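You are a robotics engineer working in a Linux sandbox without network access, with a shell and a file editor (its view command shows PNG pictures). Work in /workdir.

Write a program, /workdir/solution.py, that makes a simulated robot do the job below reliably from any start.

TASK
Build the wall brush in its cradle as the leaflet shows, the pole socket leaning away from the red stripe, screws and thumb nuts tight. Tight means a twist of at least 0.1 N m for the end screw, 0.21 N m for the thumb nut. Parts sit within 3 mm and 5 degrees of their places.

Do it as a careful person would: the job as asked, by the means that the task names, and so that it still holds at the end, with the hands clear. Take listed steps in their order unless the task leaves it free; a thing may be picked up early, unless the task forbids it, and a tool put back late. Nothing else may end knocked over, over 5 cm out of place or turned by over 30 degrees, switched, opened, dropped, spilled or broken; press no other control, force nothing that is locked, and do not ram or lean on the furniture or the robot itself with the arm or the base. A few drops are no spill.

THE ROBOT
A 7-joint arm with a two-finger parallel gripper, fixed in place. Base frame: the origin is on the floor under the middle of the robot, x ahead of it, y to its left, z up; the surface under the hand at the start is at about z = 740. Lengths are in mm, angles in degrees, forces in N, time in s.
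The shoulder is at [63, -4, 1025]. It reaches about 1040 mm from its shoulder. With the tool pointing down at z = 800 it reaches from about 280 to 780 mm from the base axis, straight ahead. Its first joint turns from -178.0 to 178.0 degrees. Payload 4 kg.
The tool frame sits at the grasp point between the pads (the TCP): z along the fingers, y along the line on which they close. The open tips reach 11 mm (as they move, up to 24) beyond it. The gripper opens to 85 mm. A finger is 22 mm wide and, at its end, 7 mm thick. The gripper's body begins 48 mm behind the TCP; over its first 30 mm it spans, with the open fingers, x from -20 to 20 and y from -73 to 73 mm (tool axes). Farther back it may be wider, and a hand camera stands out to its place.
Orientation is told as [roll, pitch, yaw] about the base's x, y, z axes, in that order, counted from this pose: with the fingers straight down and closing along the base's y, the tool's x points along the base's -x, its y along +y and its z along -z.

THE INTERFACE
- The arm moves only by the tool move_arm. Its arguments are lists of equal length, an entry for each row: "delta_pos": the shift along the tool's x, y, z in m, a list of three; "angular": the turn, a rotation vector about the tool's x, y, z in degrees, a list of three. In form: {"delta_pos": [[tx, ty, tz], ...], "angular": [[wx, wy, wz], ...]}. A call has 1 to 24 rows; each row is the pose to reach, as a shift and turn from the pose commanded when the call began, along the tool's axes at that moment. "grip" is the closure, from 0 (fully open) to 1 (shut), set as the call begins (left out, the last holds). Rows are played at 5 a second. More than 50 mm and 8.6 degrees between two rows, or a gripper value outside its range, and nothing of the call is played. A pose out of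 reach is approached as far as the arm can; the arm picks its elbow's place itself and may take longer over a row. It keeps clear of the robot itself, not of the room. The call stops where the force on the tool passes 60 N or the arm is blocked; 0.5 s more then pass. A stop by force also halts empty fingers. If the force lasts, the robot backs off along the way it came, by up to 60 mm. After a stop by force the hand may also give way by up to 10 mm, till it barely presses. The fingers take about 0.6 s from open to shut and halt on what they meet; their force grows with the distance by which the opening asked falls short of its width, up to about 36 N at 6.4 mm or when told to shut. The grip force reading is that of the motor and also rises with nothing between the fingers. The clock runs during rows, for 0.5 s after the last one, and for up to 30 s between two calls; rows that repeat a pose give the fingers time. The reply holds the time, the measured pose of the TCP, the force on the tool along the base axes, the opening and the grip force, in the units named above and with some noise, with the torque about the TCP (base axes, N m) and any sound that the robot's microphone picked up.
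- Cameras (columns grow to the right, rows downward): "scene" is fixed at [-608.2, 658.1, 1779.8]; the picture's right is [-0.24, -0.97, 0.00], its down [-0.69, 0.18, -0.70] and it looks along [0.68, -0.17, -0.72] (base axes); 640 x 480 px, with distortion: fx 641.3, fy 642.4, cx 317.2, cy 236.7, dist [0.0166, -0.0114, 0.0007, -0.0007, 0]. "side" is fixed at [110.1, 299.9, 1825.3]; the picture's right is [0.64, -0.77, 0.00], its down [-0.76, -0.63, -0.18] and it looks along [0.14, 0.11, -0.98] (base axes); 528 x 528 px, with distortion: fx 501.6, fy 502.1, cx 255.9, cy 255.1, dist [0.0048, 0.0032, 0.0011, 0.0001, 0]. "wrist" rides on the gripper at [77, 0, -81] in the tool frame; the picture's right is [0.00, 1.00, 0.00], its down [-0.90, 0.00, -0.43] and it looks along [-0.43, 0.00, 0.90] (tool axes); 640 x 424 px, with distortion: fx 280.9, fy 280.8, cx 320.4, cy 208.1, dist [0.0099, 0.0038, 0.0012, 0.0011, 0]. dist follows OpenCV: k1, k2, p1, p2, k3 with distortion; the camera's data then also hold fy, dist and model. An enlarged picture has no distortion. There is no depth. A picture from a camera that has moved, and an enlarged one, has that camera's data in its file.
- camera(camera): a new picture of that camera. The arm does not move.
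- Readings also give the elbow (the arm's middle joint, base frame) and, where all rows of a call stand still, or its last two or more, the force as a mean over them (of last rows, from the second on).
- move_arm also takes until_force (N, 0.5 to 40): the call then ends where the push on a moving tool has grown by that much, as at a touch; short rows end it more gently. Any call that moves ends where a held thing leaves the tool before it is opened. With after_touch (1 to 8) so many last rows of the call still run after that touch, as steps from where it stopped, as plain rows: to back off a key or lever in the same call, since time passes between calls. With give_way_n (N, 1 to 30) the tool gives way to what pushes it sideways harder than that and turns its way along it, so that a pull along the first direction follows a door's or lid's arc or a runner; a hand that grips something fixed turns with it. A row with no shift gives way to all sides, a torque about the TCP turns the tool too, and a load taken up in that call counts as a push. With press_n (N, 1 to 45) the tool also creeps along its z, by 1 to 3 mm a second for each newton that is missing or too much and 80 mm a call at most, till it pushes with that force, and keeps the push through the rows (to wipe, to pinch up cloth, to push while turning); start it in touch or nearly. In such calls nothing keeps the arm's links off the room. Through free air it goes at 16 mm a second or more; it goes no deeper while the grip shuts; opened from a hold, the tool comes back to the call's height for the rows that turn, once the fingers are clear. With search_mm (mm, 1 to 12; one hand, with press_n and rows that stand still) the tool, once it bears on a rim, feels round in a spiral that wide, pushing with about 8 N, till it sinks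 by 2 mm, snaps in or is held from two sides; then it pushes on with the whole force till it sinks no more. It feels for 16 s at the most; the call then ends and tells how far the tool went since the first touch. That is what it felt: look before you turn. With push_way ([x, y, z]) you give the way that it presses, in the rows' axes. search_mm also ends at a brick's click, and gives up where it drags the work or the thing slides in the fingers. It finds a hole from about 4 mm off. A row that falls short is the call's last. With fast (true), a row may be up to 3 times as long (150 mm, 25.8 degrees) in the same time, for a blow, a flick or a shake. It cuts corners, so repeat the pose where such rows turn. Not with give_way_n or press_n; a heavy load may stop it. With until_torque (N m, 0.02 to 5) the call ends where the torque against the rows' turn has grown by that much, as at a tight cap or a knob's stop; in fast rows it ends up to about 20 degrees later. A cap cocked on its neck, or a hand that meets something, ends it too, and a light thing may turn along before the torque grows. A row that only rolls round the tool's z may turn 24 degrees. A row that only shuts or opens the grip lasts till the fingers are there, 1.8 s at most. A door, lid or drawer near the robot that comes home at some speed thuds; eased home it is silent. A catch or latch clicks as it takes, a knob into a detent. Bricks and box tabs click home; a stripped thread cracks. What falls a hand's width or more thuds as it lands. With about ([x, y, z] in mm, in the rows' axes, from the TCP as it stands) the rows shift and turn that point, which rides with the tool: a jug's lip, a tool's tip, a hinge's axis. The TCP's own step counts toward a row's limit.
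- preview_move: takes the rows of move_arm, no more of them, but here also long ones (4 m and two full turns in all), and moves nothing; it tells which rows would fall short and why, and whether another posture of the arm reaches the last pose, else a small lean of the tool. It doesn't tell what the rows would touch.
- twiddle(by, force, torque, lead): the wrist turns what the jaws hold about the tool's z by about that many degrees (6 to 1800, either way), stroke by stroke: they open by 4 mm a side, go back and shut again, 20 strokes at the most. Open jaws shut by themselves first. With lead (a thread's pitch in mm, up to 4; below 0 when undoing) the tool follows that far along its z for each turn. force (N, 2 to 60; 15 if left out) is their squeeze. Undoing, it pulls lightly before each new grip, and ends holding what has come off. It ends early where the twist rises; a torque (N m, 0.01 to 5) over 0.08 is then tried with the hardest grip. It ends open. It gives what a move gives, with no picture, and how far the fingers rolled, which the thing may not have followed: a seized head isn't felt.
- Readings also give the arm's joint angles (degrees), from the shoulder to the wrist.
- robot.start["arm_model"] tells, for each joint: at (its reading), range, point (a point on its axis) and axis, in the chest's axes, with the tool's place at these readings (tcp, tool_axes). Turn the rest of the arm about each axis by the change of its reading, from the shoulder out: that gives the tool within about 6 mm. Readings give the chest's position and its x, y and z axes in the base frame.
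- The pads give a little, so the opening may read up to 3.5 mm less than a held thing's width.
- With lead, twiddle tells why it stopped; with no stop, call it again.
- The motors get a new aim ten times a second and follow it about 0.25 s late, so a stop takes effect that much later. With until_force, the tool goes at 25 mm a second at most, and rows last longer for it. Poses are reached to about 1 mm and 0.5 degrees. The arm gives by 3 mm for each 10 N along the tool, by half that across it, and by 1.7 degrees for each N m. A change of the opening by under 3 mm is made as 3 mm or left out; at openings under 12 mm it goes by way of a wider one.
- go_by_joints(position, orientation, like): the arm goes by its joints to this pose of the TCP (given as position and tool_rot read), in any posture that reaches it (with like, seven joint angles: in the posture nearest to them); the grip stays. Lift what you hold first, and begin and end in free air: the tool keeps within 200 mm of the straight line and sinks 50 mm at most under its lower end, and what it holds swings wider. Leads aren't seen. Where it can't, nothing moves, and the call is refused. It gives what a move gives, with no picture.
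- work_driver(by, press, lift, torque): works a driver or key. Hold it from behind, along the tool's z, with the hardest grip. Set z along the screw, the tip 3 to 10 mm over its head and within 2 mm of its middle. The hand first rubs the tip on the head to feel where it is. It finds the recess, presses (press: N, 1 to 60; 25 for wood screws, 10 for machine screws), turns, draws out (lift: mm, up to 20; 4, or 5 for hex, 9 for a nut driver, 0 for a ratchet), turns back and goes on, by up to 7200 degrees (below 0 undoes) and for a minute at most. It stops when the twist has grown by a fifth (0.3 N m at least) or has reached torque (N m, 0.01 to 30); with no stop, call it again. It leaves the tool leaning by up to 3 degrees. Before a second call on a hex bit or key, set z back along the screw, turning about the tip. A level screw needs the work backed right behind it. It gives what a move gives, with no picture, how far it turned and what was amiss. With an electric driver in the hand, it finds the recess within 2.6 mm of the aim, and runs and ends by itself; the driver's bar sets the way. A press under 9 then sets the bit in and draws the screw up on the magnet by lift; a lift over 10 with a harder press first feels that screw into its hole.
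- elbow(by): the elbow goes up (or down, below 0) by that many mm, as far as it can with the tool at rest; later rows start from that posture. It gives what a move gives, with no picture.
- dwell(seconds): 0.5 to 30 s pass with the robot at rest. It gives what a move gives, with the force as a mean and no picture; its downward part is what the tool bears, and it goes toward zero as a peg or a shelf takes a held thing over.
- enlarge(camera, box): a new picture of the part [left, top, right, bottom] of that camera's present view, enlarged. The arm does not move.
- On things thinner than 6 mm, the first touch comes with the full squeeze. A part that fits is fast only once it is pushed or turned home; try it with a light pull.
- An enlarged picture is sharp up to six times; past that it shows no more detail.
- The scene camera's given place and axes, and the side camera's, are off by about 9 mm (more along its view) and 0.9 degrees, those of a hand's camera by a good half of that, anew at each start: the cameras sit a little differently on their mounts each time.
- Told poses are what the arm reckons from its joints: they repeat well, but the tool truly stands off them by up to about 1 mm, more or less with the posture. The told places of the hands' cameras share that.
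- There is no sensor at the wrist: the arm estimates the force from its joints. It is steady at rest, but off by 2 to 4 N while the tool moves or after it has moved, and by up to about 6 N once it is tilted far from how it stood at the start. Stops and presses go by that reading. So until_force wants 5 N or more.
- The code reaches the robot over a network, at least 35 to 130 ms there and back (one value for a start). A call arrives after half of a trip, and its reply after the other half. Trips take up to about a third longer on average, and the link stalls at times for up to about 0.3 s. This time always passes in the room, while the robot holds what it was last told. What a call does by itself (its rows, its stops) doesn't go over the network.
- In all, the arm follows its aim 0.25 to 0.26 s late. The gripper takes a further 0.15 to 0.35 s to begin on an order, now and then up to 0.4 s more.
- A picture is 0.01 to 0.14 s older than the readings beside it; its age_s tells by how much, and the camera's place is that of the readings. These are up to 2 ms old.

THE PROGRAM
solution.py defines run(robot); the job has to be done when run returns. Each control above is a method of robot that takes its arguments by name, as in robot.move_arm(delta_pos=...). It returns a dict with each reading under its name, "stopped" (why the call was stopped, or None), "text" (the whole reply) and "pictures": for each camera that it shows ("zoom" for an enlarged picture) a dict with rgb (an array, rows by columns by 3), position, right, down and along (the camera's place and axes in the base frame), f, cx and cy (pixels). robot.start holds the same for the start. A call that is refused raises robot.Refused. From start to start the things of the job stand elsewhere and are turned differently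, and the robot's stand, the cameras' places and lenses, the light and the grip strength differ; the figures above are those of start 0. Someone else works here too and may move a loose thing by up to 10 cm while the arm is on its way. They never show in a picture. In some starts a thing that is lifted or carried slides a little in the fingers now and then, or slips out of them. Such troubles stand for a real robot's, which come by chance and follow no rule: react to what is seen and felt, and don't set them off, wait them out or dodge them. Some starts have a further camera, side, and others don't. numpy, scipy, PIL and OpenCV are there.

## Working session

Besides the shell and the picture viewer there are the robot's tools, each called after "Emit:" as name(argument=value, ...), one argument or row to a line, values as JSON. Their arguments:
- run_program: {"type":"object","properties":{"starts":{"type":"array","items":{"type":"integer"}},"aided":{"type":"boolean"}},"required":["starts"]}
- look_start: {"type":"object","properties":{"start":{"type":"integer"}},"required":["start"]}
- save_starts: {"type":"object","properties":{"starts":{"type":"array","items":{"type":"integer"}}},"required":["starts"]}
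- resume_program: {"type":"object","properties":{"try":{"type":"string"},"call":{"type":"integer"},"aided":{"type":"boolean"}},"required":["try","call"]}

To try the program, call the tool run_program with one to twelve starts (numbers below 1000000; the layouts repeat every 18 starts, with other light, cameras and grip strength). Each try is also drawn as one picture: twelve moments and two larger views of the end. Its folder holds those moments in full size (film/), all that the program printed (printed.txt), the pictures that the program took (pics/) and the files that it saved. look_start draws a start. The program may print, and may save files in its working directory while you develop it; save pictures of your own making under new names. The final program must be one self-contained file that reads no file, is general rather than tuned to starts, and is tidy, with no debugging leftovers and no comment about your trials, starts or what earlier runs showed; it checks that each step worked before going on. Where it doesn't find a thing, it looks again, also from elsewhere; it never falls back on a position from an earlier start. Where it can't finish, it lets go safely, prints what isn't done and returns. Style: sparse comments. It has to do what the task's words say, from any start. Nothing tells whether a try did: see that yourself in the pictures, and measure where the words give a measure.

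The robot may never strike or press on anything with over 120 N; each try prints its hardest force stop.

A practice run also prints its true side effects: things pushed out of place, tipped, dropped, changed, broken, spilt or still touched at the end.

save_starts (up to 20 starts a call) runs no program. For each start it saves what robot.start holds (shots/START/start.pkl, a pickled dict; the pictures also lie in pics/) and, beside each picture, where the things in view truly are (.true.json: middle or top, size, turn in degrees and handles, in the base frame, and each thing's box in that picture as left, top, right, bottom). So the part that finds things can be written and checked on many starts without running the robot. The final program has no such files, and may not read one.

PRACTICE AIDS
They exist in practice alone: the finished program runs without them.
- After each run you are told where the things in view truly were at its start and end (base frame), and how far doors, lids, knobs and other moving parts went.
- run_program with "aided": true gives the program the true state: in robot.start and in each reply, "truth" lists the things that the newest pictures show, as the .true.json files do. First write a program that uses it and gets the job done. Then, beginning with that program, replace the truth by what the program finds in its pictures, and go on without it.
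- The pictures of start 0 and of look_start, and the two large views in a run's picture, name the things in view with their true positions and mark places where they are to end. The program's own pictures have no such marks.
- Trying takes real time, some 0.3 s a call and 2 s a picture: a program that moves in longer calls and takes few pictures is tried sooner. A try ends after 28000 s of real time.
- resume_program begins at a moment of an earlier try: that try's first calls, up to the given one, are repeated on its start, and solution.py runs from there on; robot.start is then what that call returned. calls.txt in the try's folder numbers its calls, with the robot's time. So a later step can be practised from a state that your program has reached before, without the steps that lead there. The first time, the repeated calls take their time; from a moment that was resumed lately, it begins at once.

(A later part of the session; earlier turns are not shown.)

```bash
cd /workdir; ls; ls dev; wc -l dev/p*.py
```

```text
dev
pics
runs
shots
solution.py
start0
base0.py
build.py
cal0.py
cal1.npy
devrun.py
e1.py
e2.py
e3.py
e4.py
e5.py
e6.py
ev1.py
ev2.py
ex1.py
ex2.py
ex3.py
ex4.py
lay.py
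load.py
mont.py
n.sh
off.py
p1_geo.py
p2_arm.py
p3_eye.py
p4_parts.py
p5_fit.py
p6_chart.py
p7_bench.py
p8_hand.py
p9_job.py
tr.py
tri.py
  199 dev/p1_geo.py
  218 dev/p2_arm.py
  102 dev/p3_eye.py
  135 dev/p4_parts.py
  228 dev/p5_fit.py
  119 dev/p6_chart.py
  207 dev/p7_bench.py
  339 dev/p8_hand.py
  283 dev/p9_job.py
 1830 total
```

```bash
cd /workdir; cat dev/p1_*.py dev/p2_*.py dev/p3_*.py
```

```text
"""Builds the wall brush in its cradle, guided by the wrist camera. Lengths in mm, angles in degrees."""
import collections
import contextlib
import functools
import itertools

import cv2
import numpy as np
from scipy import ndimage
from scipy.spatial.transform import Rotation

UP = np.array([0.0, 0.0, 1.0])
TOOL_DOWN = np.diag([-1.0, 1.0, -1.0, 1.0])


class Trouble(Exception):
    """A step did not work out."""


# ---------------------------------------------------------------- geometry

def shift(x=0.0, y=0.0, z=0.0):
    T = np.eye(4)
    T[:3, 3] = x, y, z
    return T


def turn(x=0.0, y=0.0, z=0.0):
    """The turn given by a rotation vector."""
    T = np.eye(4)
    T[:3, :3] = cv2.Rodrigues(np.radians(np.array([x, y, z], float)))[0]
    return T


def twist(v):
    return shift(*v[:3]) @ turn(*v[3:6])


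def untwist(T):
    return np.r_[T[:3, 3], Rotation.from_matrix(T[:3, :3]).as_rotvec(degrees=True)]


def inv(T):
    out = np.eye(4)
    out[:3, :3] = T[:3, :3].T
    out[:3, 3] = -T[:3, :3].T @ T[:3, 3]
    return out


def apply(T, points):
    return np.asarray(points, float) @ T[:3, :3].T + T[:3, 3]


def norm(v):
    return np.linalg.norm(v, axis=-1)


def unit(v):
    v = np.asarray(v, float)
    return v / np.maximum(norm(v), 1e-9)[..., None]


def wrap(angle, period=360.0):
    return (angle + period / 2) % period - period / 2


def bearing(v):
    return np.degrees(np.arctan2(v[..., 1], v[..., 0]))


def heading(T):
    return float(bearing(T[:3, 0]))


def slope(T):
    return float(np.degrees(np.arccos(np.clip(T[2, 2], -1, 1))))


def gap(A, B):
    """Distance and angle between two poses."""
    v = untwist(inv(A) @ B)
    return norm(v[:3]), norm(v[3:])


def tool_pose(position, yaw, lean=(0.0, 0.0)):
    """Fingers down at this yaw, then swung so that they point along the level vector lean by its length."""
    return shift(*position) @ turn(lean[1], -lean[0], 0) @ turn(z=yaw) @ TOOL_DOWN


def yaw_and_lean(T):
    z = T[:3, 2]
    lean = unit(z[:2]) * np.degrees(np.arccos(np.clip(-z[2], -1, 1)))
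    return heading(turn(-lean[1], lean[0], 0) @ T @ TOOL_DOWN), lean


def polar(radius, angle):
    return radius * np.array([np.cos(np.radians(angle)), np.sin(np.radians(angle))])


def box(x, y, z):
    """A box as (pose, half sizes); each argument is a (low, high) pair or a half size."""
    ends = np.array([(-a, a) if np.isscalar(a) else sorted(a) for a in (x, y, z)], float)
    return shift(*ends.mean(1)), (ends[:, 1] - ends[:, 0]) / 2


def bar(a, b, half_x, half_y):
    """A box from a to b, both given as (y, z)."""
    (y, z), (dy, dz) = np.add(a, b) / 2, np.subtract(b, a)
    return (shift(0, y, z) @ turn(x=-np.degrees(np.arctan2(dy, dz))),
            np.array([half_x, half_y, np.hypot(dy, dz) / 2]))


def placed(T, boxes):
    return [(T @ pose, half) for pose, half in boxes]


def corners(boxes, grow=0.0):
    signs = np.array(list(itertools.product((-1, 1), repeat=3)))
    return [apply(pose, signs * (half + grow)) for pose, half in boxes]


def hull(points):
    return cv2.convexHull(points[:, :2].astype(np.float32))[:, 0]


def skin(boxes, spacing):
    """Points that cover the faces of the boxes."""
    out = []
    for pose, half in boxes:
        axes = [np.linspace(-h, h, int(np.ceil(2 * h / spacing)) + 1) for h in half]
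        grid = np.stack(np.meshgrid(*axes), -1).reshape(-1, 3)
        out.append(apply(pose, grid[(np.abs(grid) >= half - 1e-6).any(1)]))
    return np.concatenate(out)


def distance(points, boxes):
    """Signed distance from each point to the nearest box."""
    best = np.full(points.shape[:-1], 1e3, np.float32)
    points = points.astype(np.float32)
    for pose, half in boxes:
        back = inv(pose).astype(np.float32)
        d = np.abs(points @ back[:3, :3].T + back[:3, 3]) - half.astype(np.float32)
        outside = np.maximum(d, 0)
        deepest = np.maximum(np.maximum(d[..., 0], d[..., 1]), d[..., 2])
        best = np.minimum(best, np.sqrt(np.einsum('...i,...i', outside, outside)) + np.minimum(deepest, 0))
    return best


def inset(outline, points):
    """How far the points lie inside a convex outline."""
    sides = unit(np.roll(outline, -1, 0) - outline)
    inward = sides[:, ::-1] * [-1, 1]
    return (points[..., :2] @ inward.T - (outline * inward).sum(1)).min(-1)


def hidden(eye, points, boxes, margin=0.0):
    """Which points lie behind a box as seen from the eye."""
    out = np.zeros(len(points), bool)
    for pose, half in boxes:
        back = inv(pose)
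        start = apply(back, eye)
        ray = apply(back, points) - start
        ray[np.abs(ray) < 1e-9] = 1e-9
        a, b = (-half - margin - start) / ray, (half + margin - start) / ray
        enter, leave = np.minimum(a, b).max(1), np.maximum(a, b).min(1)
        out |= (enter < leave) & (enter > 0) & (enter < 1)
    return out


# ---------------------------------------------------------------- the hand

def fingertip(opening):
    """How far the tips reach beyond the TCP."""
    return float(np.sqrt(57.5 ** 2 - (opening / 2 - 5.7) ** 2) - 33.3)


def finger_boxes(opening):
    tip, out = fingertip(opening), []
    knuckle = np.array([62, -63 - 24 * opening / 85])
    for side in (1, -1):
        y, mirror = side * opening / 2, np.array([side, 1])
        out += [box(11, (y, y + side * 7.5), (tip - 16, tip)),
                box(11, (y, y + side * 13), (tip - 38, tip - 16)),
                box(14, (y, y + side * 27), (tip - 56, tip - 38)),
                bar((y + side * 24, tip - 46), knuckle * mirror, 14, 9),
                bar((y + side * 8, tip - 44), (side * 13, -77), 20, 7)]
    return out


PALM = [box(20, 45, (-100, -52)), box(36, 40, (-142, -72))]
HAND_BODY = PALM + [box(44, 44, (-355, -142)), box((35, 90), 48, (-172, -132)), box((-60, -35), 24, (-150, -95)),
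                    box((62, 108), 17, (-116, -72)), box((35, 75), 10, (-135, -95))]
BODY_POINTS = skin(HAND_BODY, 23)


@functools.lru_cache(None)
def finger_points(opening):
    fingers = finger_boxes(opening)
    return np.r_[skin(fingers[::5], 5.6), skin(fingers, 14)]


# ---------------------------------------------------------------- the arm

class Arm:
    """Reads the robot, tells what it can reach and plays paths."""

    def __init__(self, robot):
        self.robot = robot
        self.read(robot.start)
        model = robot.start['arm_model']
        points = np.array(model['point']) + robot.start['chest position']
        self.shoulder = np.r_[points[0, :2], points[1, 2]]
        self.upper, self.fore = norm(points[3] - points[1]), norm(points[5] - points[3])
        self.hand = norm(np.array(model['tcp']) - model['point'][5])
        self.asked, self.load = self.opening, None

    def read(self, reply):
        self.reply = reply
        if reply.get('position') is not None:
            self.pose = shift(*reply['position'])
            self.pose[:3, :3] = Rotation.from_euler('xyz', reply['tool_rot'], degrees=True).as_matrix()
            self.pose = self.pose @ TOOL_DOWN
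            self.opening = reply['gripper_width']
            self.force = np.array(reply['contact_force'])
            self.joints = np.array(reply['joint angles'])
            self.elbow = np.array(reply['elbow'])
        return reply

    def call(self, control, **arguments):
        try:
            reply = self.read(getattr(self.robot, control)(**arguments))
        except self.robot.Refused as refusal:
            raise Trouble(f'{control} was refused: {refusal}')
        if self.load is not None and self.opening < self.load - 3.5:
            self.load = None
            raise Trouble('it slipped from the fingers')
        return reply

    def posture(self, poses):
        """Joint angles and elbow places for these poses, with the elbow at its highest."""
        poses = np.asarray(poses).reshape(-1, 4, 4)
        z, y = poses[:, :3, 2], poses[:, :3, 1]
        d = poses[:, :3, 3] - self.hand * z - self.shoulder
        a, b, length = self.upper, self.fore, norm(d)
        bend = np.arccos(np.clip((length ** 2 - a * a - b * b) / (2 * a * b), -1, 1))
        pitch = np.arccos(d[:, 2] / length) - np.arctan2(b * np.sin(bend), a + b * np.cos(bend))
        out = unit(d * [1, 1, 0])
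        across = np.cross(UP, out)
        elbow = self.shoulder + a * (out * np.sin(pitch)[:, None] + UP * np.cos(pitch)[:, None])
        fore = out * np.sin(pitch + bend)[:, None] + UP * np.cos(pitch + bend)[:, None]
        hinge = unit(np.cross(fore, z))

        def between(u, v, axis):
            return np.arctan2((np.cross(u, v) * axis).sum(1), (u * v).sum(1))

        angles = [np.radians(bearing(d)), pitch, 0 * pitch, bend, between(across, hinge, -fore),
                  between(fore, z, hinge), between(hinge, -y, -z)]
        return np.degrees(np.stack(angles, 1)), elbow

    def slack(self, poses):
        """Degrees that each pose leaves to the nearest joint limit or singularity."""
        q = self.posture(poses)[0]
        return np.min([q[:, 3] - 12, 2 * (144 - q[:, 3]), 160 - np.abs(q[:, 4]), 113 - q[:, 5],
                       q[:, 5] - 3 - np.minimum(np.abs(q[:, 4]) / 4, 13), 166 - np.abs(q[:, 6])], 0)

    def within_reach(self, pose):
        """The pose, drawn in or pushed out as far as the arm's length asks."""
        d = pose[:3, 3] - self.hand * pose[:3, 2] - self.shoulder
        spans = [self.upper ** 2 + self.fore ** 2 + 2 * self.upper * self.fore * np.cos(np.radians(bend))
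                 for bend in (143, 12.5)]
        near, far = np.sqrt(np.maximum(np.array(spans) - d[2] ** 2, 1))
        radius = norm(d[:2])
        return shift(*(unit(d[:2]) * (np.clip(radius, near, far) - radius))) @ pose

    def raise_elbow(self):
        drop = self.posture(self.pose)[1][0, 2] - self.elbow[2]
        if drop > 6:
            self.call('elbow', by=float(drop + 5))

    def play(self, poses, rest=1, **options):
        """One row for each pose; returns why the arm stopped, or None."""
        poses = list(poses) + [poses[-1]] * rest
        while poses:
            count = min(len(poses), 24)
            rows = np.array([untwist(inv(self.pose) @ pose) for pose in poses[:count]])
            far = np.flatnonzero(norm(rows[:, 3:]) > 100)
            count = far[0] if len(far) else count
            reply = self.call('move_arm', delta_pos=(rows[:count, :3] / 1000).tolist(),
                              angular=rows[:count, 3:].tolist(), **options)
            if reply['stopped']:
                return reply['stopped']
            if poses[count:] and np.greater(gap(self.pose, poses[count - 1]), (12, 2)).any():
                return 'a row fell short'
            poses = poses[count:]
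        return None

    def line(self, goal, step=25.0, spin=6.0, **options):
        v = untwist(inv(self.pose) @ goal)
        count = int(np.ceil(max(norm(v[:3]) / step, norm(v[3:]) / spin, 1)))
        return self.play([self.pose @ twist(v * (i + 1) / count) for i in range(count)], **options)

    def settle(self, goal, within=0.5, point=(0, 0, 0)):
        """Brings this point of the tool to its place; very short moves are not followed, so each starts from above."""
        if max(gap(self.pose, goal)) > 7:
            self.line(shift(z=4) @ goal, step=15)
        aim = goal
        for count in range(10):
            if self.play([shift(z=4) @ aim, aim]):
                raise Trouble('the hand met something')
            off, askew = apply(goal, point) - apply(self.pose, point), untwist(inv(self.pose) @ goal)[3:]
            if norm(off[:2]) < within * max(count / 4, 1) and norm(askew) < 0.7:
                return
            aim = shift(*0.7 * off) @ self.pose @ shift(*point) @ turn(*0.6 * askew) @ shift(*np.negative(point))

    def grip(self, opening):
        self.asked, self.load = opening, None
        self.play([self.pose], rest=4, grip=float(np.clip(1 - opening / 85, 0, 1)))

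    def unwind(self):
        """Rolls the hand about its own axis till the last joint is well inside its range."""
        start, roll = self.pose, self.joints[6] - np.clip(self.joints[6], -60, 60)
        self.play([start @ turn(z=angle) for angle in np.linspace(0, roll, int(abs(roll) / 8) + 2)[1:]])
        self.raise_elbow()

    def sweep(self, start, goal, laps=0):
        """Poses from start to goal, a row apart, turning the long way round if laps is not 0."""
        (yaw0, lean0), (yaw1, lean1) = yaw_and_lean(start), yaw_and_lean(goal)
        spin, way = wrap(yaw1 - yaw0) + 360 * laps, goal[:3, 3] - start[:3, 3]
        count = int(np.ceil(max(norm(way) / 28, np.hypot(spin, norm(lean1 - lean0)) / 6, 1)))
        return [self.within_reach(tool_pose(start[:3, 3] + t * way, yaw0 + t * spin, lean0 + t * (lean1 - lean0)))
                for t in np.arange(1, count) / count] + [goal]

    def link(self, start, goal):
        """A sweep that the joints can follow, or None."""
        for laps in (0, 1, -1):
            path = self.sweep(start, goal, laps)
            q = self.posture([start] + path)[0]
            if self.slack(path).min() > min(-1, self.slack(start)[0] - 1) and np.abs(np.diff(q, axis=0)).max() < 40:
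                return path
        return None

    def clearance(self, poses, points, boxes):
        """For each pose, the least distance of the points (tool frame) and the forearm from the boxes."""
        poses = np.asarray(poses).reshape(-1, 4, 4)
        wrist, elbow = poses[:, :3, 3] - self.hand * poses[:, :3, 2], self.posture(poses)[1]
        forearm = wrist[:, None] + np.linspace(0, 1, 7)[:, None] * (elbow - wrist)[:, None]
        cloud = points @ poses[:, :3, :3].transpose(0, 2, 1) + poses[:, None, :3, 3]
        low, high = cloud.min((0, 1)), cloud.max((0, 1))
        near = [(pose, half) for pose, half in boxes
                if (np.abs(pose[:3, 3] - (low + high) / 2) - np.abs(pose[:3, :3]) @ half < (high - low) / 2 + 45).all()]
        return np.minimum(np.minimum(distance(cloud, near).min(1), distance(forearm, boxes).min(1) - 55), 45)

    def route(self, goal, points, boxes):
        """A free path to the goal: up, over and down, as low as it can be."""
        start = self.pose
        ends = self.clearance([start, goal], points, boxes)

        def free(path, margin):
            steps = np.array([start] + path)
            run = np.cumsum(norm(np.diff(steps[:, :3, 3], axis=0))
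                            + 100 * norm(np.diff(steps[:, :3, :2], axis=0).reshape(-1, 6)))
            need = np.minimum(np.minimum(ends[0] - 2 + 0.2 * run, ends[1] - 2 + 0.2 * (run[-1] - run)), margin)
            return (self.clearance(path, points, boxes) >= need).all()

        def raised(pose, height):
            return self.within_reach(shift(z=max(height - pose[2, 3], 0)) @ pose)

        def candidates():
            yield 22, [goal]
            base = max(start[2, 3], goal[2, 3])
            for margin, extra in itertools.product((22, 10), (0, 30, 60, 100, 150, 210, 280)):
                yield margin, [raised(start, base + extra), raised(goal, base + extra), goal]
            random = np.random.default_rng(0)
            for margin in np.linspace(22, 4, 300):
                height = base + random.uniform(0, 280)
                middle = (start[:3, 3] + goal[:3, 3]) / 2 + random.normal(0, 110, 3)
                via = tool_pose([*middle[:2], height], random.uniform(0, 360), random.normal(0, 14, 2))
                yield margin, [raised(start, random.uniform(start[2, 3], height)), self.within_reach(via),
                               raised(goal, random.uniform(goal[2, 3], height)), goal]

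        for margin, stops in candidates():
            path = []
            for stop in stops:
                last = path[-1] if path else start
                leg = [] if path and max(gap(last, stop)) < 0.01 else self.link(last, stop)
                if leg is None:
                    break
                path += leg
            else:
                if free(path, margin):
                    return path
        raise Trouble('no free way was found')

    def travel(self, goal, points, boxes):
        for _ in range(4):
            path = self.route(goal, points, boxes)
            while path:
                stopped = self.play(path[:14], rest=0 if path[14:] else 1)
                if stopped and 'force' in stopped:
                    raise Trouble('the hand met something on its way')
                self.raise_elbow()
                if stopped or gap(self.pose, path[:14][-1])[0] > 12:
                    break
                path = path[14:]
            if max(gap(self.pose, goal)) < 3:
                return
            self.mend_posture()
        raise Trouble('the arm did not get to its goal')

    def mend_posture(self):
        """Brings the joints back to the elbow-up posture that all plans assume."""
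        wanted = self.posture(self.pose)[0][0]
        wanted[6] = np.clip(wanted[6], -172, 172)
        if np.abs(wanted - self.joints).max() > 45:
            angles = Rotation.from_matrix((self.pose @ TOOL_DOWN)[:3, :3]).as_euler('xyz', degrees=True)
            self.call('go_by_joints', position=self.pose[:3, 3].tolist(), orientation=angles.tolist(),
                      like=wanted.tolist())


# ---------------------------------------------------------------- pictures

def camera_pose(picture):
    T = shift(*picture['position'])
    u, _, v = np.linalg.svd(np.array([picture['right'], picture['down'], picture['along']]).T)
    T[:3, :3] = u @ v
    return T


class Eye:
    """The wrist camera: its told mount, the error of that mount, and how it renders the table's colour."""

    def __init__(self, arm):
        self.arm = arm
        self.whole = arm.robot.start['pictures']['wrist']
        self.told_mount = inv(arm.pose) @ camera_pose(self.whole)
        self.error = np.eye(4)
        self.balance = np.ones(3, np.float32)

    @property
    def mount(self):
        return self.told_mount @ self.error

    def pixels(self, points, tool):
        """Where points fall in the whole picture, and how deep they lie."""
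        p = apply(inv(tool @ self.mount), points)
        depth = np.maximum(p[:, 2:], 1)
        return p[:, :2] / depth * self.whole['f'] + [self.whole['cx'], self.whole['cy']], depth[:, 0]

    def balance_on(self, views):
        """Scales the colours so that the table, the commonest brown, reads (130, 100, 70)."""
        rgb = np.concatenate([view.rgb[view.unveiled()][::7] for view in views])
        r, g, b = rgb.T
        brown = (r > 1.08 * g) & (r < 1.7 * g) & (r > 1.42 * b) & (g < 2 * b) & (g > 30)
        if brown.sum() < 500:
            raise Trouble('the table was not seen')
        self.balance = (np.array([130, 100, 70]) / np.median(rgb[brown], 0)).astype(np.float32)

    def look(self, points=None):
        """A picture, enlarged on these points."""
        size = np.array(self.whole['rgb'].shape[1::-1], float)
        middle, half = size / 2, size / 2
        if points is not None:
            seen = np.clip(self.pixels(points, self.arm.pose)[0], 0, size)
            low, high = seen.min(0), seen.max(0)
            half = size / 2 * np.clip(((high - low) / size).max(), 1 / 6, 1)
            middle = np.clip((low + high) / 2, half, size - half)
        edges = [int(round(v)) for v in np.r_[middle - half, middle + half]]
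        reply = self.arm.call('enlarge', camera='wrist', box=edges)
        return View(self, reply['pictures']['zoom'], self.arm.opening)


class View:
    def __init__(self, eye, picture, opening):
        self.eye, self.opening = eye, opening
        self.rgb = picture['rgb'].astype(np.float32)
        self.f, self.centre = picture['f'], np.array([picture['cx'], picture['cy']])
        self.tool = camera_pose(picture) @ inv(eye.told_mount)

    @property
    def camera(self):
        return self.tool @ self.eye.mount

    def colours(self):
        return self.rgb * self.eye.balance

    def open(self):
        return self.unveiled().astype(np.float32)

    def project(self, points):
        p = apply(inv(self.camera), points)
        return p[..., :2] / np.maximum(p[..., 2:], 1) * self.f + self.centre

    def cast(self, pixels, height):
        """The points at this height that the pixels show."""
        camera = self.camera
        rays = np.c_[(np.asarray(pixels, float) - self.centre) / self.f, np.ones(len(pixels))] @ camera[:3, :3].T
        return camera[:3, 3] + rays * ((height - camera[2, 3]) / np.minimum(rays[:, 2], -0.02))[:, None]

    def inside(self, pixels, border=0.0):
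        return ((pixels >= border) & (pixels <= np.array(self.rgb.shape[1::-1]) - 1 - border)).all(-1)

    def hand(self):
        return placed(self.tool, finger_boxes(self.opening) + PALM)

    def unveiled(self):
        """The pixels that the hand does not cover."""
        mask = np.ones(self.rgb.shape[:2], np.uint8)
        for solid in corners(self.hand(), 2):
            if (apply(inv(self.camera), solid)[:, 2] > 1).any():
                cv2.fillConvexPoly(mask, hull(np.clip(self.project(solid), -2e4, 2e4)).astype(np.int32), 0)
        return mask > 0


def sample(image, pixels):
    maps = pixels.reshape(-1, pixels.shape[-2], 2).astype(np.float32)
    out = cv2.remap(image, maps[..., 0], maps[..., 1], cv2.INTER_LINEAR, borderMode=cv2.BORDER_REPLICATE)
    return out.reshape(pixels.shape[:-1] + image.shape[2:])
```

```bash
cd /workdir; cat dev/p4_*.py dev/p5_*.py
```

```text
# ---------------------------------------------------------------- the parts

def tinted(rgb, tint):
    """Which colours are of this tint; the table counts as (130, 100, 70)."""
    r, g, b = np.moveaxis(rgb + 1.0, -1, 0)
    grey = (b > 0.69 * r) & (b < 1.15 * r)
    brown = (b > 0.38 * r) & (b < 0.66 * r) & (r < 1.7 * g)
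    return {'red': lambda: (r > 2.1 * g) & (r > 45),
            'blue': lambda: (b > 1.25 * r) & (b > 35),
            'yellow': lambda: (b < 0.53 * g) & (g > 55) & (r < 1.8 * g),
            'white': lambda: grey & (g > 118),
            'dark': lambda: grey & (g < 115),
            'wood': lambda: brown & (g > 122),
            'table': lambda: brown & (g < 135),
            'steel': lambda: np.clip(((g + b) / (r + 7) - 1.25) / 0.35, 0, 1)}[tint]()


def rectangle(length, width, x=0.0, y=0.0):
    return np.array([[1, 1], [-1, 1], [-1, -1], [1, -1]]) * [length / 2, width / 2] + [x, y]


def circle(diameter, x=0.0, y=0.0):
    return polar(diameter / 2, np.arange(0, 360, 15)).T + [x, y]


def lathe(*profile):
    """The corners of a round body, given by pairs of z and diameter."""
    return np.array([[*point, z] for z, diameter in profile for point in circle(diameter)])


def edge_points(polygon, z, side):
    """Points along the polygon, each followed by the direction that leads off the face."""
    rows = []
    for a, b in zip(polygon, np.roll(polygon, -1, 0)):
        length, along = norm(b - a), unit(b - a)
        steps = [length / 2] if length < 8 else np.linspace(2.5, length - 2.5, int(min(length / 1.8, 45)))
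        rows += [[*(a + along * step), z, side * along[1], -side * along[0], 0] for step in steps]
    return np.array(rows)


class Shape:
    """A kind of part: the boxes that it fills, and its tinted top face or else the solids that make its outline."""

    def __init__(self, name, tint, top, outline, holes=(), boxes=None, period=180, veils=(), solids=()):
        self.name, self.kind, self.rest, self.fallen = name, self, np.eye(4), []
        self.tint, self.top, self.patches, self.holes, self.period = tint, top, [outline], list(holes), period
        low, high = outline.min(0), outline.max(0)
        self.boxes = boxes or [box((low[0], high[0]), (low[1], high[1]), (0, top))]
        self.veils, self.solids = list(veils), solids
        self.radius = norm(outline).max()
        self.edges = np.concatenate([edge_points(outline, top, 1)] + [edge_points(hole, top, -1) for hole in holes])


class Fallen(Shape):
    """A part tipped over about x. Pinched across x at its spot, it is set down in the state that comes next."""

    def __init__(self, kind, rest, solids, spot, width, following=None, veils=()):
        cloud = apply(rest, np.concatenate(solids))
        low, high = cloud.min(0), cloud.max(0)
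        rest = shift(*-(low + high)[:2] / 2, -low[2]) @ rest
        solids = [apply(rest, solid) for solid in solids]
        super().__init__(f'fallen {kind.name}', kind.tint, 0.65 * (high - low)[2], hull(np.concatenate(solids)), (),
                         placed(rest, kind.boxes), 360, placed(rest, veils), solids)
        self.kind, self.rest, self.patches = kind, rest, [hull(solid) for solid in solids]
        self.spot, self.width, self.following = apply(rest, spot), width, following or kind
        self.righted = self.following.rest @ inv(rest)
        kind.fallen.append(self)


SCREW_HOLES, STUDS, WINDOWS = (-136, 136), (-54, 54), (-96, -48, 0, 48, 96)
LEDGE = 40.0
TUBE = shift(z=6) @ turn(x=-25)
TUBE_BOX = placed(TUBE, [box(15, 15, (0, 92))])
STUD_BOXES = [box((x - 4, x + 4), 4, (15, 35)) for x in STUDS]
POST_BOXES = [box((x * 125, x * 159), 34, (0, 49)) for x in (-1, 1)]
BLOCK_BOXES = [box(23, 18, (38, 48)), box(20, 15, (26, 38)), box(18, 13, (0, 26))]
HANDLE_BOX = [box(16, 14, (84, 190))]
BLADE = np.array([[x * half, y, z] for z, half in ((0, 0.9), (6, 3), (9, 3)) for x in (-1, 1) for y in (-0.45, 0.45)])
SCREW_AXIS = shift(-13, 0, 2.3) @ turn(y=82)  # the lying screw's tip, with z toward its head

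CRADLE = Shape('cradle', 'red', 8.4, rectangle(170, 18, y=-34), period=360, veils=POST_BOXES,
               boxes=[box(165, 45, (0, 8))] + POST_BOXES)
FRAME = Shape('frame', 'blue', 12, rectangle(300, 50),
              [rectangle(41, 31, x) for x in WINDOWS] + [circle(6, x) for x in SCREW_HOLES])
BACK = Shape('back', 'blue', 15, rectangle(300, 50), [circle(6.8, x) for x in SCREW_HOLES], veils=STUD_BOXES,
             boxes=[box(150, 25, (0, 15))] + STUD_BOXES)
WHITE = Shape('white block', 'white', 48, rectangle(45.7, 35.7), boxes=BLOCK_BOXES)
BLACK = Shape('black block', 'dark', 48, rectangle(44.6, 34.7), boxes=BLOCK_BOXES)
YELLOW = Shape('yellow block', 'yellow', 48, rectangle(45.7, 35.7), boxes=BLOCK_BOXES)
SOCKET = Shape('socket', 'white', 7, rectangle(140, 44), [circle(9.6, x) for x in STUDS], period=360,
               veils=TUBE_BOX + [box(19, 21, (6, 24))], boxes=[box(70, 22, (0, 7))] + TUBE_BOX)
NUT = Shape('thumb nut', 'dark', 17, circle(27.6), [circle(9)], period=0)
SCREW = Shape('screw', 'steel', 4.5,
              np.array([[8, 2.3], [-13, 2.3], [-13, -2.3], [8, -2.3], [8, -4.6], [12.5, -4.6], [12.5, 4.6], [8, 4.6]]),
              period=360, boxes=placed(SCREW_AXIS, [box(3, 3, (0, 21)), box(5.5, 5.5, (21, 26))]),
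              solids=[apply(SCREW_AXIS, lathe((0, 3.6), (2, 5.9), (21, 5.9))),
                      apply(SCREW_AXIS, lathe((21, 10.8), (24.3, 10.8), (26, 8.6)))])
HEAD = Shape('screw head', 'steel', 0, circle(11), period=0, boxes=[box(5.5, 5.5, (-9, 0))],
             solids=[lathe((-5, 10.8), (-1.7, 10.8), (0, 8.6))])
HEAD.kind = SCREW
DRIVER = Shape('screwdriver', 'red', 180, circle(28), period=0, boxes=HANDLE_BOX + [box(3, 3, (0, 84))],
               solids=[lathe((85, 16), (90.4, 24.8), (108.6, 22)),
                       lathe((108.6, 22), (134, 30.4), (175, 30.4), (190, 12))])
BIT = Shape('bit', 'steel', 0, circle(12), veils=[box(4, 4, (28, 90))],
            solids=[BLADE, BLADE[:, [1, 0, 2]], lathe((9, 6), (40, 6))])
TOOL_BLOCK = Shape('tool block', 'wood', 70, rectangle(105, 70), veils=placed(shift(z=6), HANDLE_BOX))
SCREW_BLOCK = Shape('screw block', 'wood', 18, rectangle(80, 36))
REST = Shape('frame rest', 'dark', 12,
             np.array([[85, 9], [-85, 9], [-85, 30], [-95, 30], [-95, -30], [-85, -30], [-85, -9],
                       [85, -9], [85, -30], [95, -30], [95, 30], [85, 30]], float),
             boxes=[box(85, 9, (0, 12)), box((85, 95), 30, (0, 12)), box((-95, -85), 30, (0, 12))])
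LEAFLET = Shape('leaflet', 'white', 8, rectangle(420, 14, y=9), period=360,
                boxes=placed(turn(x=-30), [box(218, (-2, 10), (0, 310))]) + [box(218, (0, 195), (0, 6))])


def add_fallen_shapes():
    for block in (WHITE, BLACK, YELLOW):
        solids, cap, bristles = corners(BLOCK_BOXES, -0.25), (0, 0, 41), BLOCK_BOXES[2:]
        on_side = Fallen(block, turn(x=81), solids, cap, 46, veils=bristles)
        Fallen(block, turn(x=81) @ turn(z=90), solids, cap, 36, veils=bristles)
        Fallen(block, turn(x=180), solids, (0, 0, 35), 46, on_side, bristles)
    solids = [lathe((5, 27.8), (17, 27.8)), lathe((0, 17.5), (5, 17.5))]
    on_rim = Fallen(NUT, turn(x=90), solids, (0, 0, 14), 28)
    collar_up = Fallen(NUT, turn(x=180), solids, (0, 0, 3.5), 28, on_rim)
    collar_up.solids, collar_up.period = (), 0
    collar_up.edges = np.r_[edge_points(circle(27.6), 12, 1), edge_points(circle(17.5), 17, 1)]
    solids = corners(SOCKET.boxes[:1]) + [apply(TUBE, lathe((8, d), (z, d))) for z, d in ((17, 36), (92, 30))]
    for tilt in (-70, 116):
        Fallen(SOCKET, turn(x=tilt), solids, apply(TUBE, (0, 0, 45)), 30)
    Fallen(DRIVER, turn(x=88), DRIVER.solids, (0, 0, 142), 30)


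add_fallen_shapes()


# ---------------------------------------------------------------- finding and fitting

class Plan:
    """A top-down grid over a patch of the table, onto which pictures are laid."""

    def __init__(self, middle, half, cell):
        self.middle, self.cell = middle, cell
        self.xs, self.ys = [np.arange(-h, h + cell / 2, cell) for h in half]

    def points(self, height):
        x, y = np.meshgrid(self.xs, self.ys)
        return apply(self.middle, np.stack([x, y, np.full_like(x, height)], -1))

    def paint(self, views, height, feature):
        """The mean of a feature over the views, steep looks counting most; 0 where nothing was seen."""
        points = self.points(height)
        total, weight = np.zeros((2,) + points.shape[:2], np.float32)
        for view in views:
            pixels, rays = view.project(points), view.camera[:3, 3] - points
            w = view.inside(pixels) * sample(view.open, pixels)
            w = w * np.clip(rays[..., 2] / norm(rays), 0, 1) ** 6
            total += w * sample(feature(view).astype(np.float32), pixels)
            weight += w
        return total / (weight + 0.01)

    def stencil(self, polygons, holes, yaw, radius):
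        size = int((radius + 12) / self.cell)
        image = np.zeros((2 * size + 1,) * 2, np.uint8)
        for value, group in ((255, polygons), (0, holes)):
            for polygon in group:
                corners = polygon @ turn(z=yaw)[:2, :2].T / self.cell + size
                cv2.fillPoly(image, [np.round(corners * 16).astype(np.int32)], value, cv2.LINE_4, 4)
        return image > 0

    def peaks(self, scores, yaws, apart, count):
        """The best places as (score, pose), at least this far apart."""
        best, which = np.max(scores, 0), np.argmax(scores, 0)
        out = []
        for _ in range(count):
            row, col = np.unravel_index(best.argmax(), best.shape)
            pose = self.middle @ shift(self.xs[col], self.ys[row]) @ turn(z=yaws[which[row, col]])
            out.append((float(best[row, col]), pose))
            best[np.hypot(*np.meshgrid(self.xs - self.xs[col], self.ys - self.ys[row])) < apart] = -9
        return out

    def match(self, shape, views, count=1, allowed=True, yaws=None, raised=0.0):
        """Places where the shape's top face, and not its surroundings, shows its tint."""
        image = self.paint(views, shape.top + raised, lambda view: tinted(view.colours, shape.tint))
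        if yaws is None:
            yaws = np.arange(0, shape.period or 1, min(np.degrees(1.5 * self.cell / shape.radius), 12))
        scores = []
        for yaw in yaws:
            face = self.stencil(shape.patches, shape.holes, yaw, shape.radius)
            ring = ~face & (ndimage.distance_transform_edt(~face) * self.cell < 7)
            kernel = (face / face.sum() - (2 if shape is SCREW else 1) * ring / ring.sum()).astype(np.float32)
            scores.append(cv2.filter2D(image, -1, kernel, borderType=cv2.BORDER_REPLICATE) * allowed)
        return [(score, shift(z=raised) @ pose) for score, pose in self.peaks(scores, yaws, 24, count)]


def profiles(view, pixels, normals, reach):
    """Colours on short lines across the edges, with the steps along these lines."""
    span = int(np.ceil(reach)) + 5
    steps = np.arange(-span, span + 1.0)
    line, along = pixels[:, None] + steps[:, None] * normals[:, None], normals[:, None, ::-1] * [1, -1]
    return steps, np.mean([sample(view.colours, line + k * along) for k in (-2, -1, 0, 1, 2)], 0)


def ridges(colours):
    """How fast the colour changes, where that peaks, and the peak's offset from the step."""
    change = norm(ndimage.gaussian_filter1d(colours, 0.9, axis=1, order=1, mode='nearest'))
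    before, after = np.roll(change, 1, 1), np.roll(change, -1, 1)
    peak = (change >= before) & (change > after)
    peak[:, :4] = peak[:, -4:] = False
    return change, peak, np.clip(0.5 * (after - before) / np.maximum(2 * change - before - after, 1e-6), -0.5, 0.5)


def scale_at(view, point):
    """Pixels to the millimetre."""
    return view.f / max(apply(inv(view.camera), point)[2], 30)


def rim(view, shape, pose):
    """Points on the rim of the top face (in the part's own frame), with their normals in the picture."""
    places, outward = apply(pose, shape.edges[:, :3]), shape.edges[:, 3:] @ pose[:3, :3].T
    pixels = view.project(places)
    normals = unit(view.project(places + 0.3 * np.cross(pose[:3, 2], outward)) - pixels)[:, ::-1] * [1, -1]
    return shape.edges[:, :3], normals * np.sign(((view.project(places + 0.3 * outward) - pixels) * normals).sum(1))[:, None]


def silhouette(view, shape, pose):
    """Points on the solids (in the part's own frame) that make their outline, with their normals in the picture."""
    outlines, points, normals = [], [], []
    for solid in shape.solids:
        pixels = view.project(apply(pose, solid)).astype(np.float32)
        order = cv2.convexHull(pixels, returnPoints=False)[:, 0]
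        outlines.append(pixels[order])
        ring, sides = solid[np.r_[order, order[0]]], np.roll(outlines[-1], -1, 0) - outlines[-1]
        run = np.r_[0, np.cumsum(norm(sides))]
        steps = np.arange(0.1, run[-1], max(0.03 * shape.radius * scale_at(view, pose[:3, 3]), 1.5))
        points.append(np.stack([np.interp(steps, run, column) for column in ring.T], 1))
        normals.append(unit(sides[np.searchsorted(run, steps) - 1])[:, ::-1] * [1, -1])
    points, normals = np.concatenate(points), np.concatenate(normals)
    pixels = view.project(apply(pose, points))
    outer = np.max([inset(outline, pixels) for outline in outlines], 0) < 0.5
    return points[outer], normals[outer]


def contour(view, shape, pose, veils=()):
    """Those points of the part's rim or outline that are in sight, with their normals in the picture."""
    points, normals = (silhouette if shape.solids else rim)(view, shape, pose)
    places, eye = apply(pose, points), view.camera[:3, 3]
    seen = view.inside(view.project(places), 6) & ~hidden(eye, places, veils, 0.5)
    seen &= ~hidden(eye, places, view.hand() + placed(pose, shape.veils), 0.4 if shape.solids else 1.2)
    return points[seen], normals[seen]


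def trace(view, shape, pose, reach, veils):
    """Finds the contour near where the pose puts it: (points, their pixels, their normals, number sought)."""
    points, normals = contour(view, shape, pose, veils)
    if len(points) < 4:
        return points[:0], normals[:0], normals[:0], 0
    places = apply(pose, points)
    pixels = view.project(places)
    steps, colours = profiles(view, pixels, normals, max(reach * scale_at(view, places.mean(0)), 2))
    change, peak, offset = ridges(colours)
    within, beyond = np.roll(colours, 3, 1), np.roll(colours, -3, 1)
    contrast = norm(within - beyond) / (norm(within) + 15)
    shade = 0.8 if shape.tint in ('white', 'wood') else 1
    good = peak & tinted(within / shade, shape.tint) & (contrast > 0.1)
    good &= ~tinted(beyond / shade, shape.tint) | ((norm(beyond) < 0.88 * norm(within)) & (not shape.solids))
    good &= change > 0.3 * (change * good).max(1, keepdims=True)
    found, first = good.any(1), good.argmax(1)
    pixels = pixels + (steps[first] + offset[np.arange(len(first)), first])[:, None] * normals
    return points[found], pixels[found], normals[found], len(points)


def misses(view, pose, traced):
    points, pixels, normal, _ = traced
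    return ((view.project(apply(pose, points)) - pixels) * normal).sum(1)


def solve(residuals, x, spread, cut, trust):
    """Robust least squares; x is drawn toward 0 by its spread, and residuals beyond cut do not count."""
    for _ in range(4):
        r = residuals(x)
        J = np.array([(residuals(x + 0.01 * e) - r) / 0.01 for e in np.eye(len(x))]).T
        w = trust * np.clip(1 - (r / cut) ** 2, 0, 1) ** 2
        x = x - np.linalg.solve(J.T @ (J * w[:, None]) + np.diag(spread ** -2.0), J.T @ (w * r) + x / spread ** 2)
    return x


STANDING = (30, 30, 0.05, 0.02, 0.02, 20)
LEANING = (30, 30, 8, 15, 5, 20)
TIPPED = (30, 30, 0.3, 1.5, 0.5, 20)


def fit(shape, pose, views, spread=STANDING, reaches=(5, 2.5, 1, 0.6), veils=(), held=False):
    """Refines a pose (in the tool's frame if held); returns it with the share of the rim that bears it out."""
    x, spread = np.zeros(6), np.r_[spread[:5], spread[5] if shape.period else 0.02]
    bases = [view.tool @ pose if held else pose for view in views]
    scales = np.array([scale_at(view, apply(base, [0, 0, shape.top])) for view, base in zip(views, bases)])
    share = 0.0
    for reach in reaches:
        traces = [trace(view, shape, base @ twist(x), reach, veils) for view, base in zip(views, bases)]
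        counts = np.array([len(traced[0]) for traced in traces])
        if counts.sum() < 8:
            return pose, 0.0

        def residuals(v):
            return np.concatenate([misses(view, base @ twist(v), traced) / scale
                                   for view, base, traced, scale in zip(views, bases, traces, scales)])

        x = solve(residuals, x, spread, np.repeat(np.maximum(1.3 * reach, 2 / scales), counts),
                  np.repeat(8 / (counts + 10) / (0.12 ** 2 + (0.3 / scales) ** 2), counts))
        close = np.abs(residuals(x)) < np.repeat(np.maximum(0.4, 0.9 / scales), counts)
        share = close.sum() / max(sum(traced[3] for traced in traces), 25)
    return pose @ twist(x), float(share)


def edge_field(view, blur):
    """How the colour changes at each pixel, as the xx, xy and yy of its structure tensor."""
    logs = cv2.GaussianBlur(np.log(view.colours + 20), None, blur)
    logs = (logs + 2 * (logs - logs.mean(2, keepdims=True))) * blur
    dy, dx = np.gradient(logs, axis=(0, 1))
    return np.stack([(dx * dx).mean(2), (dx * dy).mean(2), (dy * dy).mean(2)], -1)


def snug(shape, pose, view, spread, veils=()):
    """Moves a pose within its spread till the part's outline lies on edges; returns it with a mark from 0 to 1."""
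    random, spread = np.random.default_rng(0), np.array(spread, float)
    scale, best, mark = scale_at(view, pose[:3, 3]), np.zeros(6), 0.0
    size = norm(spread * np.r_[1, 1, 1, [np.radians(shape.radius)] * 3])
    for shrink in (1, 0.3, 0.1, 0.04):
        points, normals = contour(view, shape, pose @ twist(best), veils)
        if len(points) < 12:
            return pose, 0.0
        field = edge_field(view, max(0.05 * shrink * size * scale, 0.15 * scale, 1))
        tries = best + shrink * spread * np.r_[np.zeros((1, 6)), random.normal(0, 0.7, (3000, 6))]
        moved = points @ Rotation.from_rotvec(tries[:, 3:], degrees=True).as_matrix().transpose(0, 2, 1)
        xx, xy, yy = np.moveaxis(sample(field, view.project(apply(pose, moved + tries[:, None, :3]))), -1, 0)
        across = xx * normals[:, 0] ** 2 + 2 * xy * normals.prod(1) + yy * normals[:, 1] ** 2
        edge = np.sqrt(np.abs(across)) - np.sqrt(np.abs(xx + yy - across))
        marks = (edge / (np.abs(edge) + 0.03)).mean(1)
        winner = np.argmax(marks - 0.01 * ((tries / (spread + 1e-6)) ** 2).sum(1))
        best, mark = tries[winner], marks[winner]
    return pose @ twist(best), float(mark)


def calibrate(eye, views, cradle):
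    """Finds the camera's mounting error and the cradle's pose from views of the stripe."""
    spread, x = np.array([6, 6, 6, 1, 1, 1, 30, 30, 0.1, 0.02, 0.02, 10]), np.zeros(12)
    for reach in (14, 8, 4, 2, 1):
        eye.error = twist(x)
        traces = [trace(view, CRADLE, cradle @ twist(x[6:]), reach, ()) for view in views]
        counts = [len(traced[0]) for traced in traces]
        scales = [scale_at(view, cradle[:3, 3]) for view in views]
        ends = np.concatenate([np.abs(traced[0][:, 0]) > 84 for traced in traces])

        def residuals(v):
            eye.error = twist(v)
            return np.concatenate([misses(view, cradle @ twist(v[6:]), traced) / scale
                                   for view, traced, scale in zip(views, traces, scales)])

        x = solve(residuals, x, spread, 1.5 * reach, np.repeat([30 / (n + 20) for n in counts], counts) * (1 + 3 * ends))
    close = np.abs(residuals(x)) < 0.7
    return cradle @ twist(x[6:]), close.mean() if close[ends].sum() > 8 else 0.0
```

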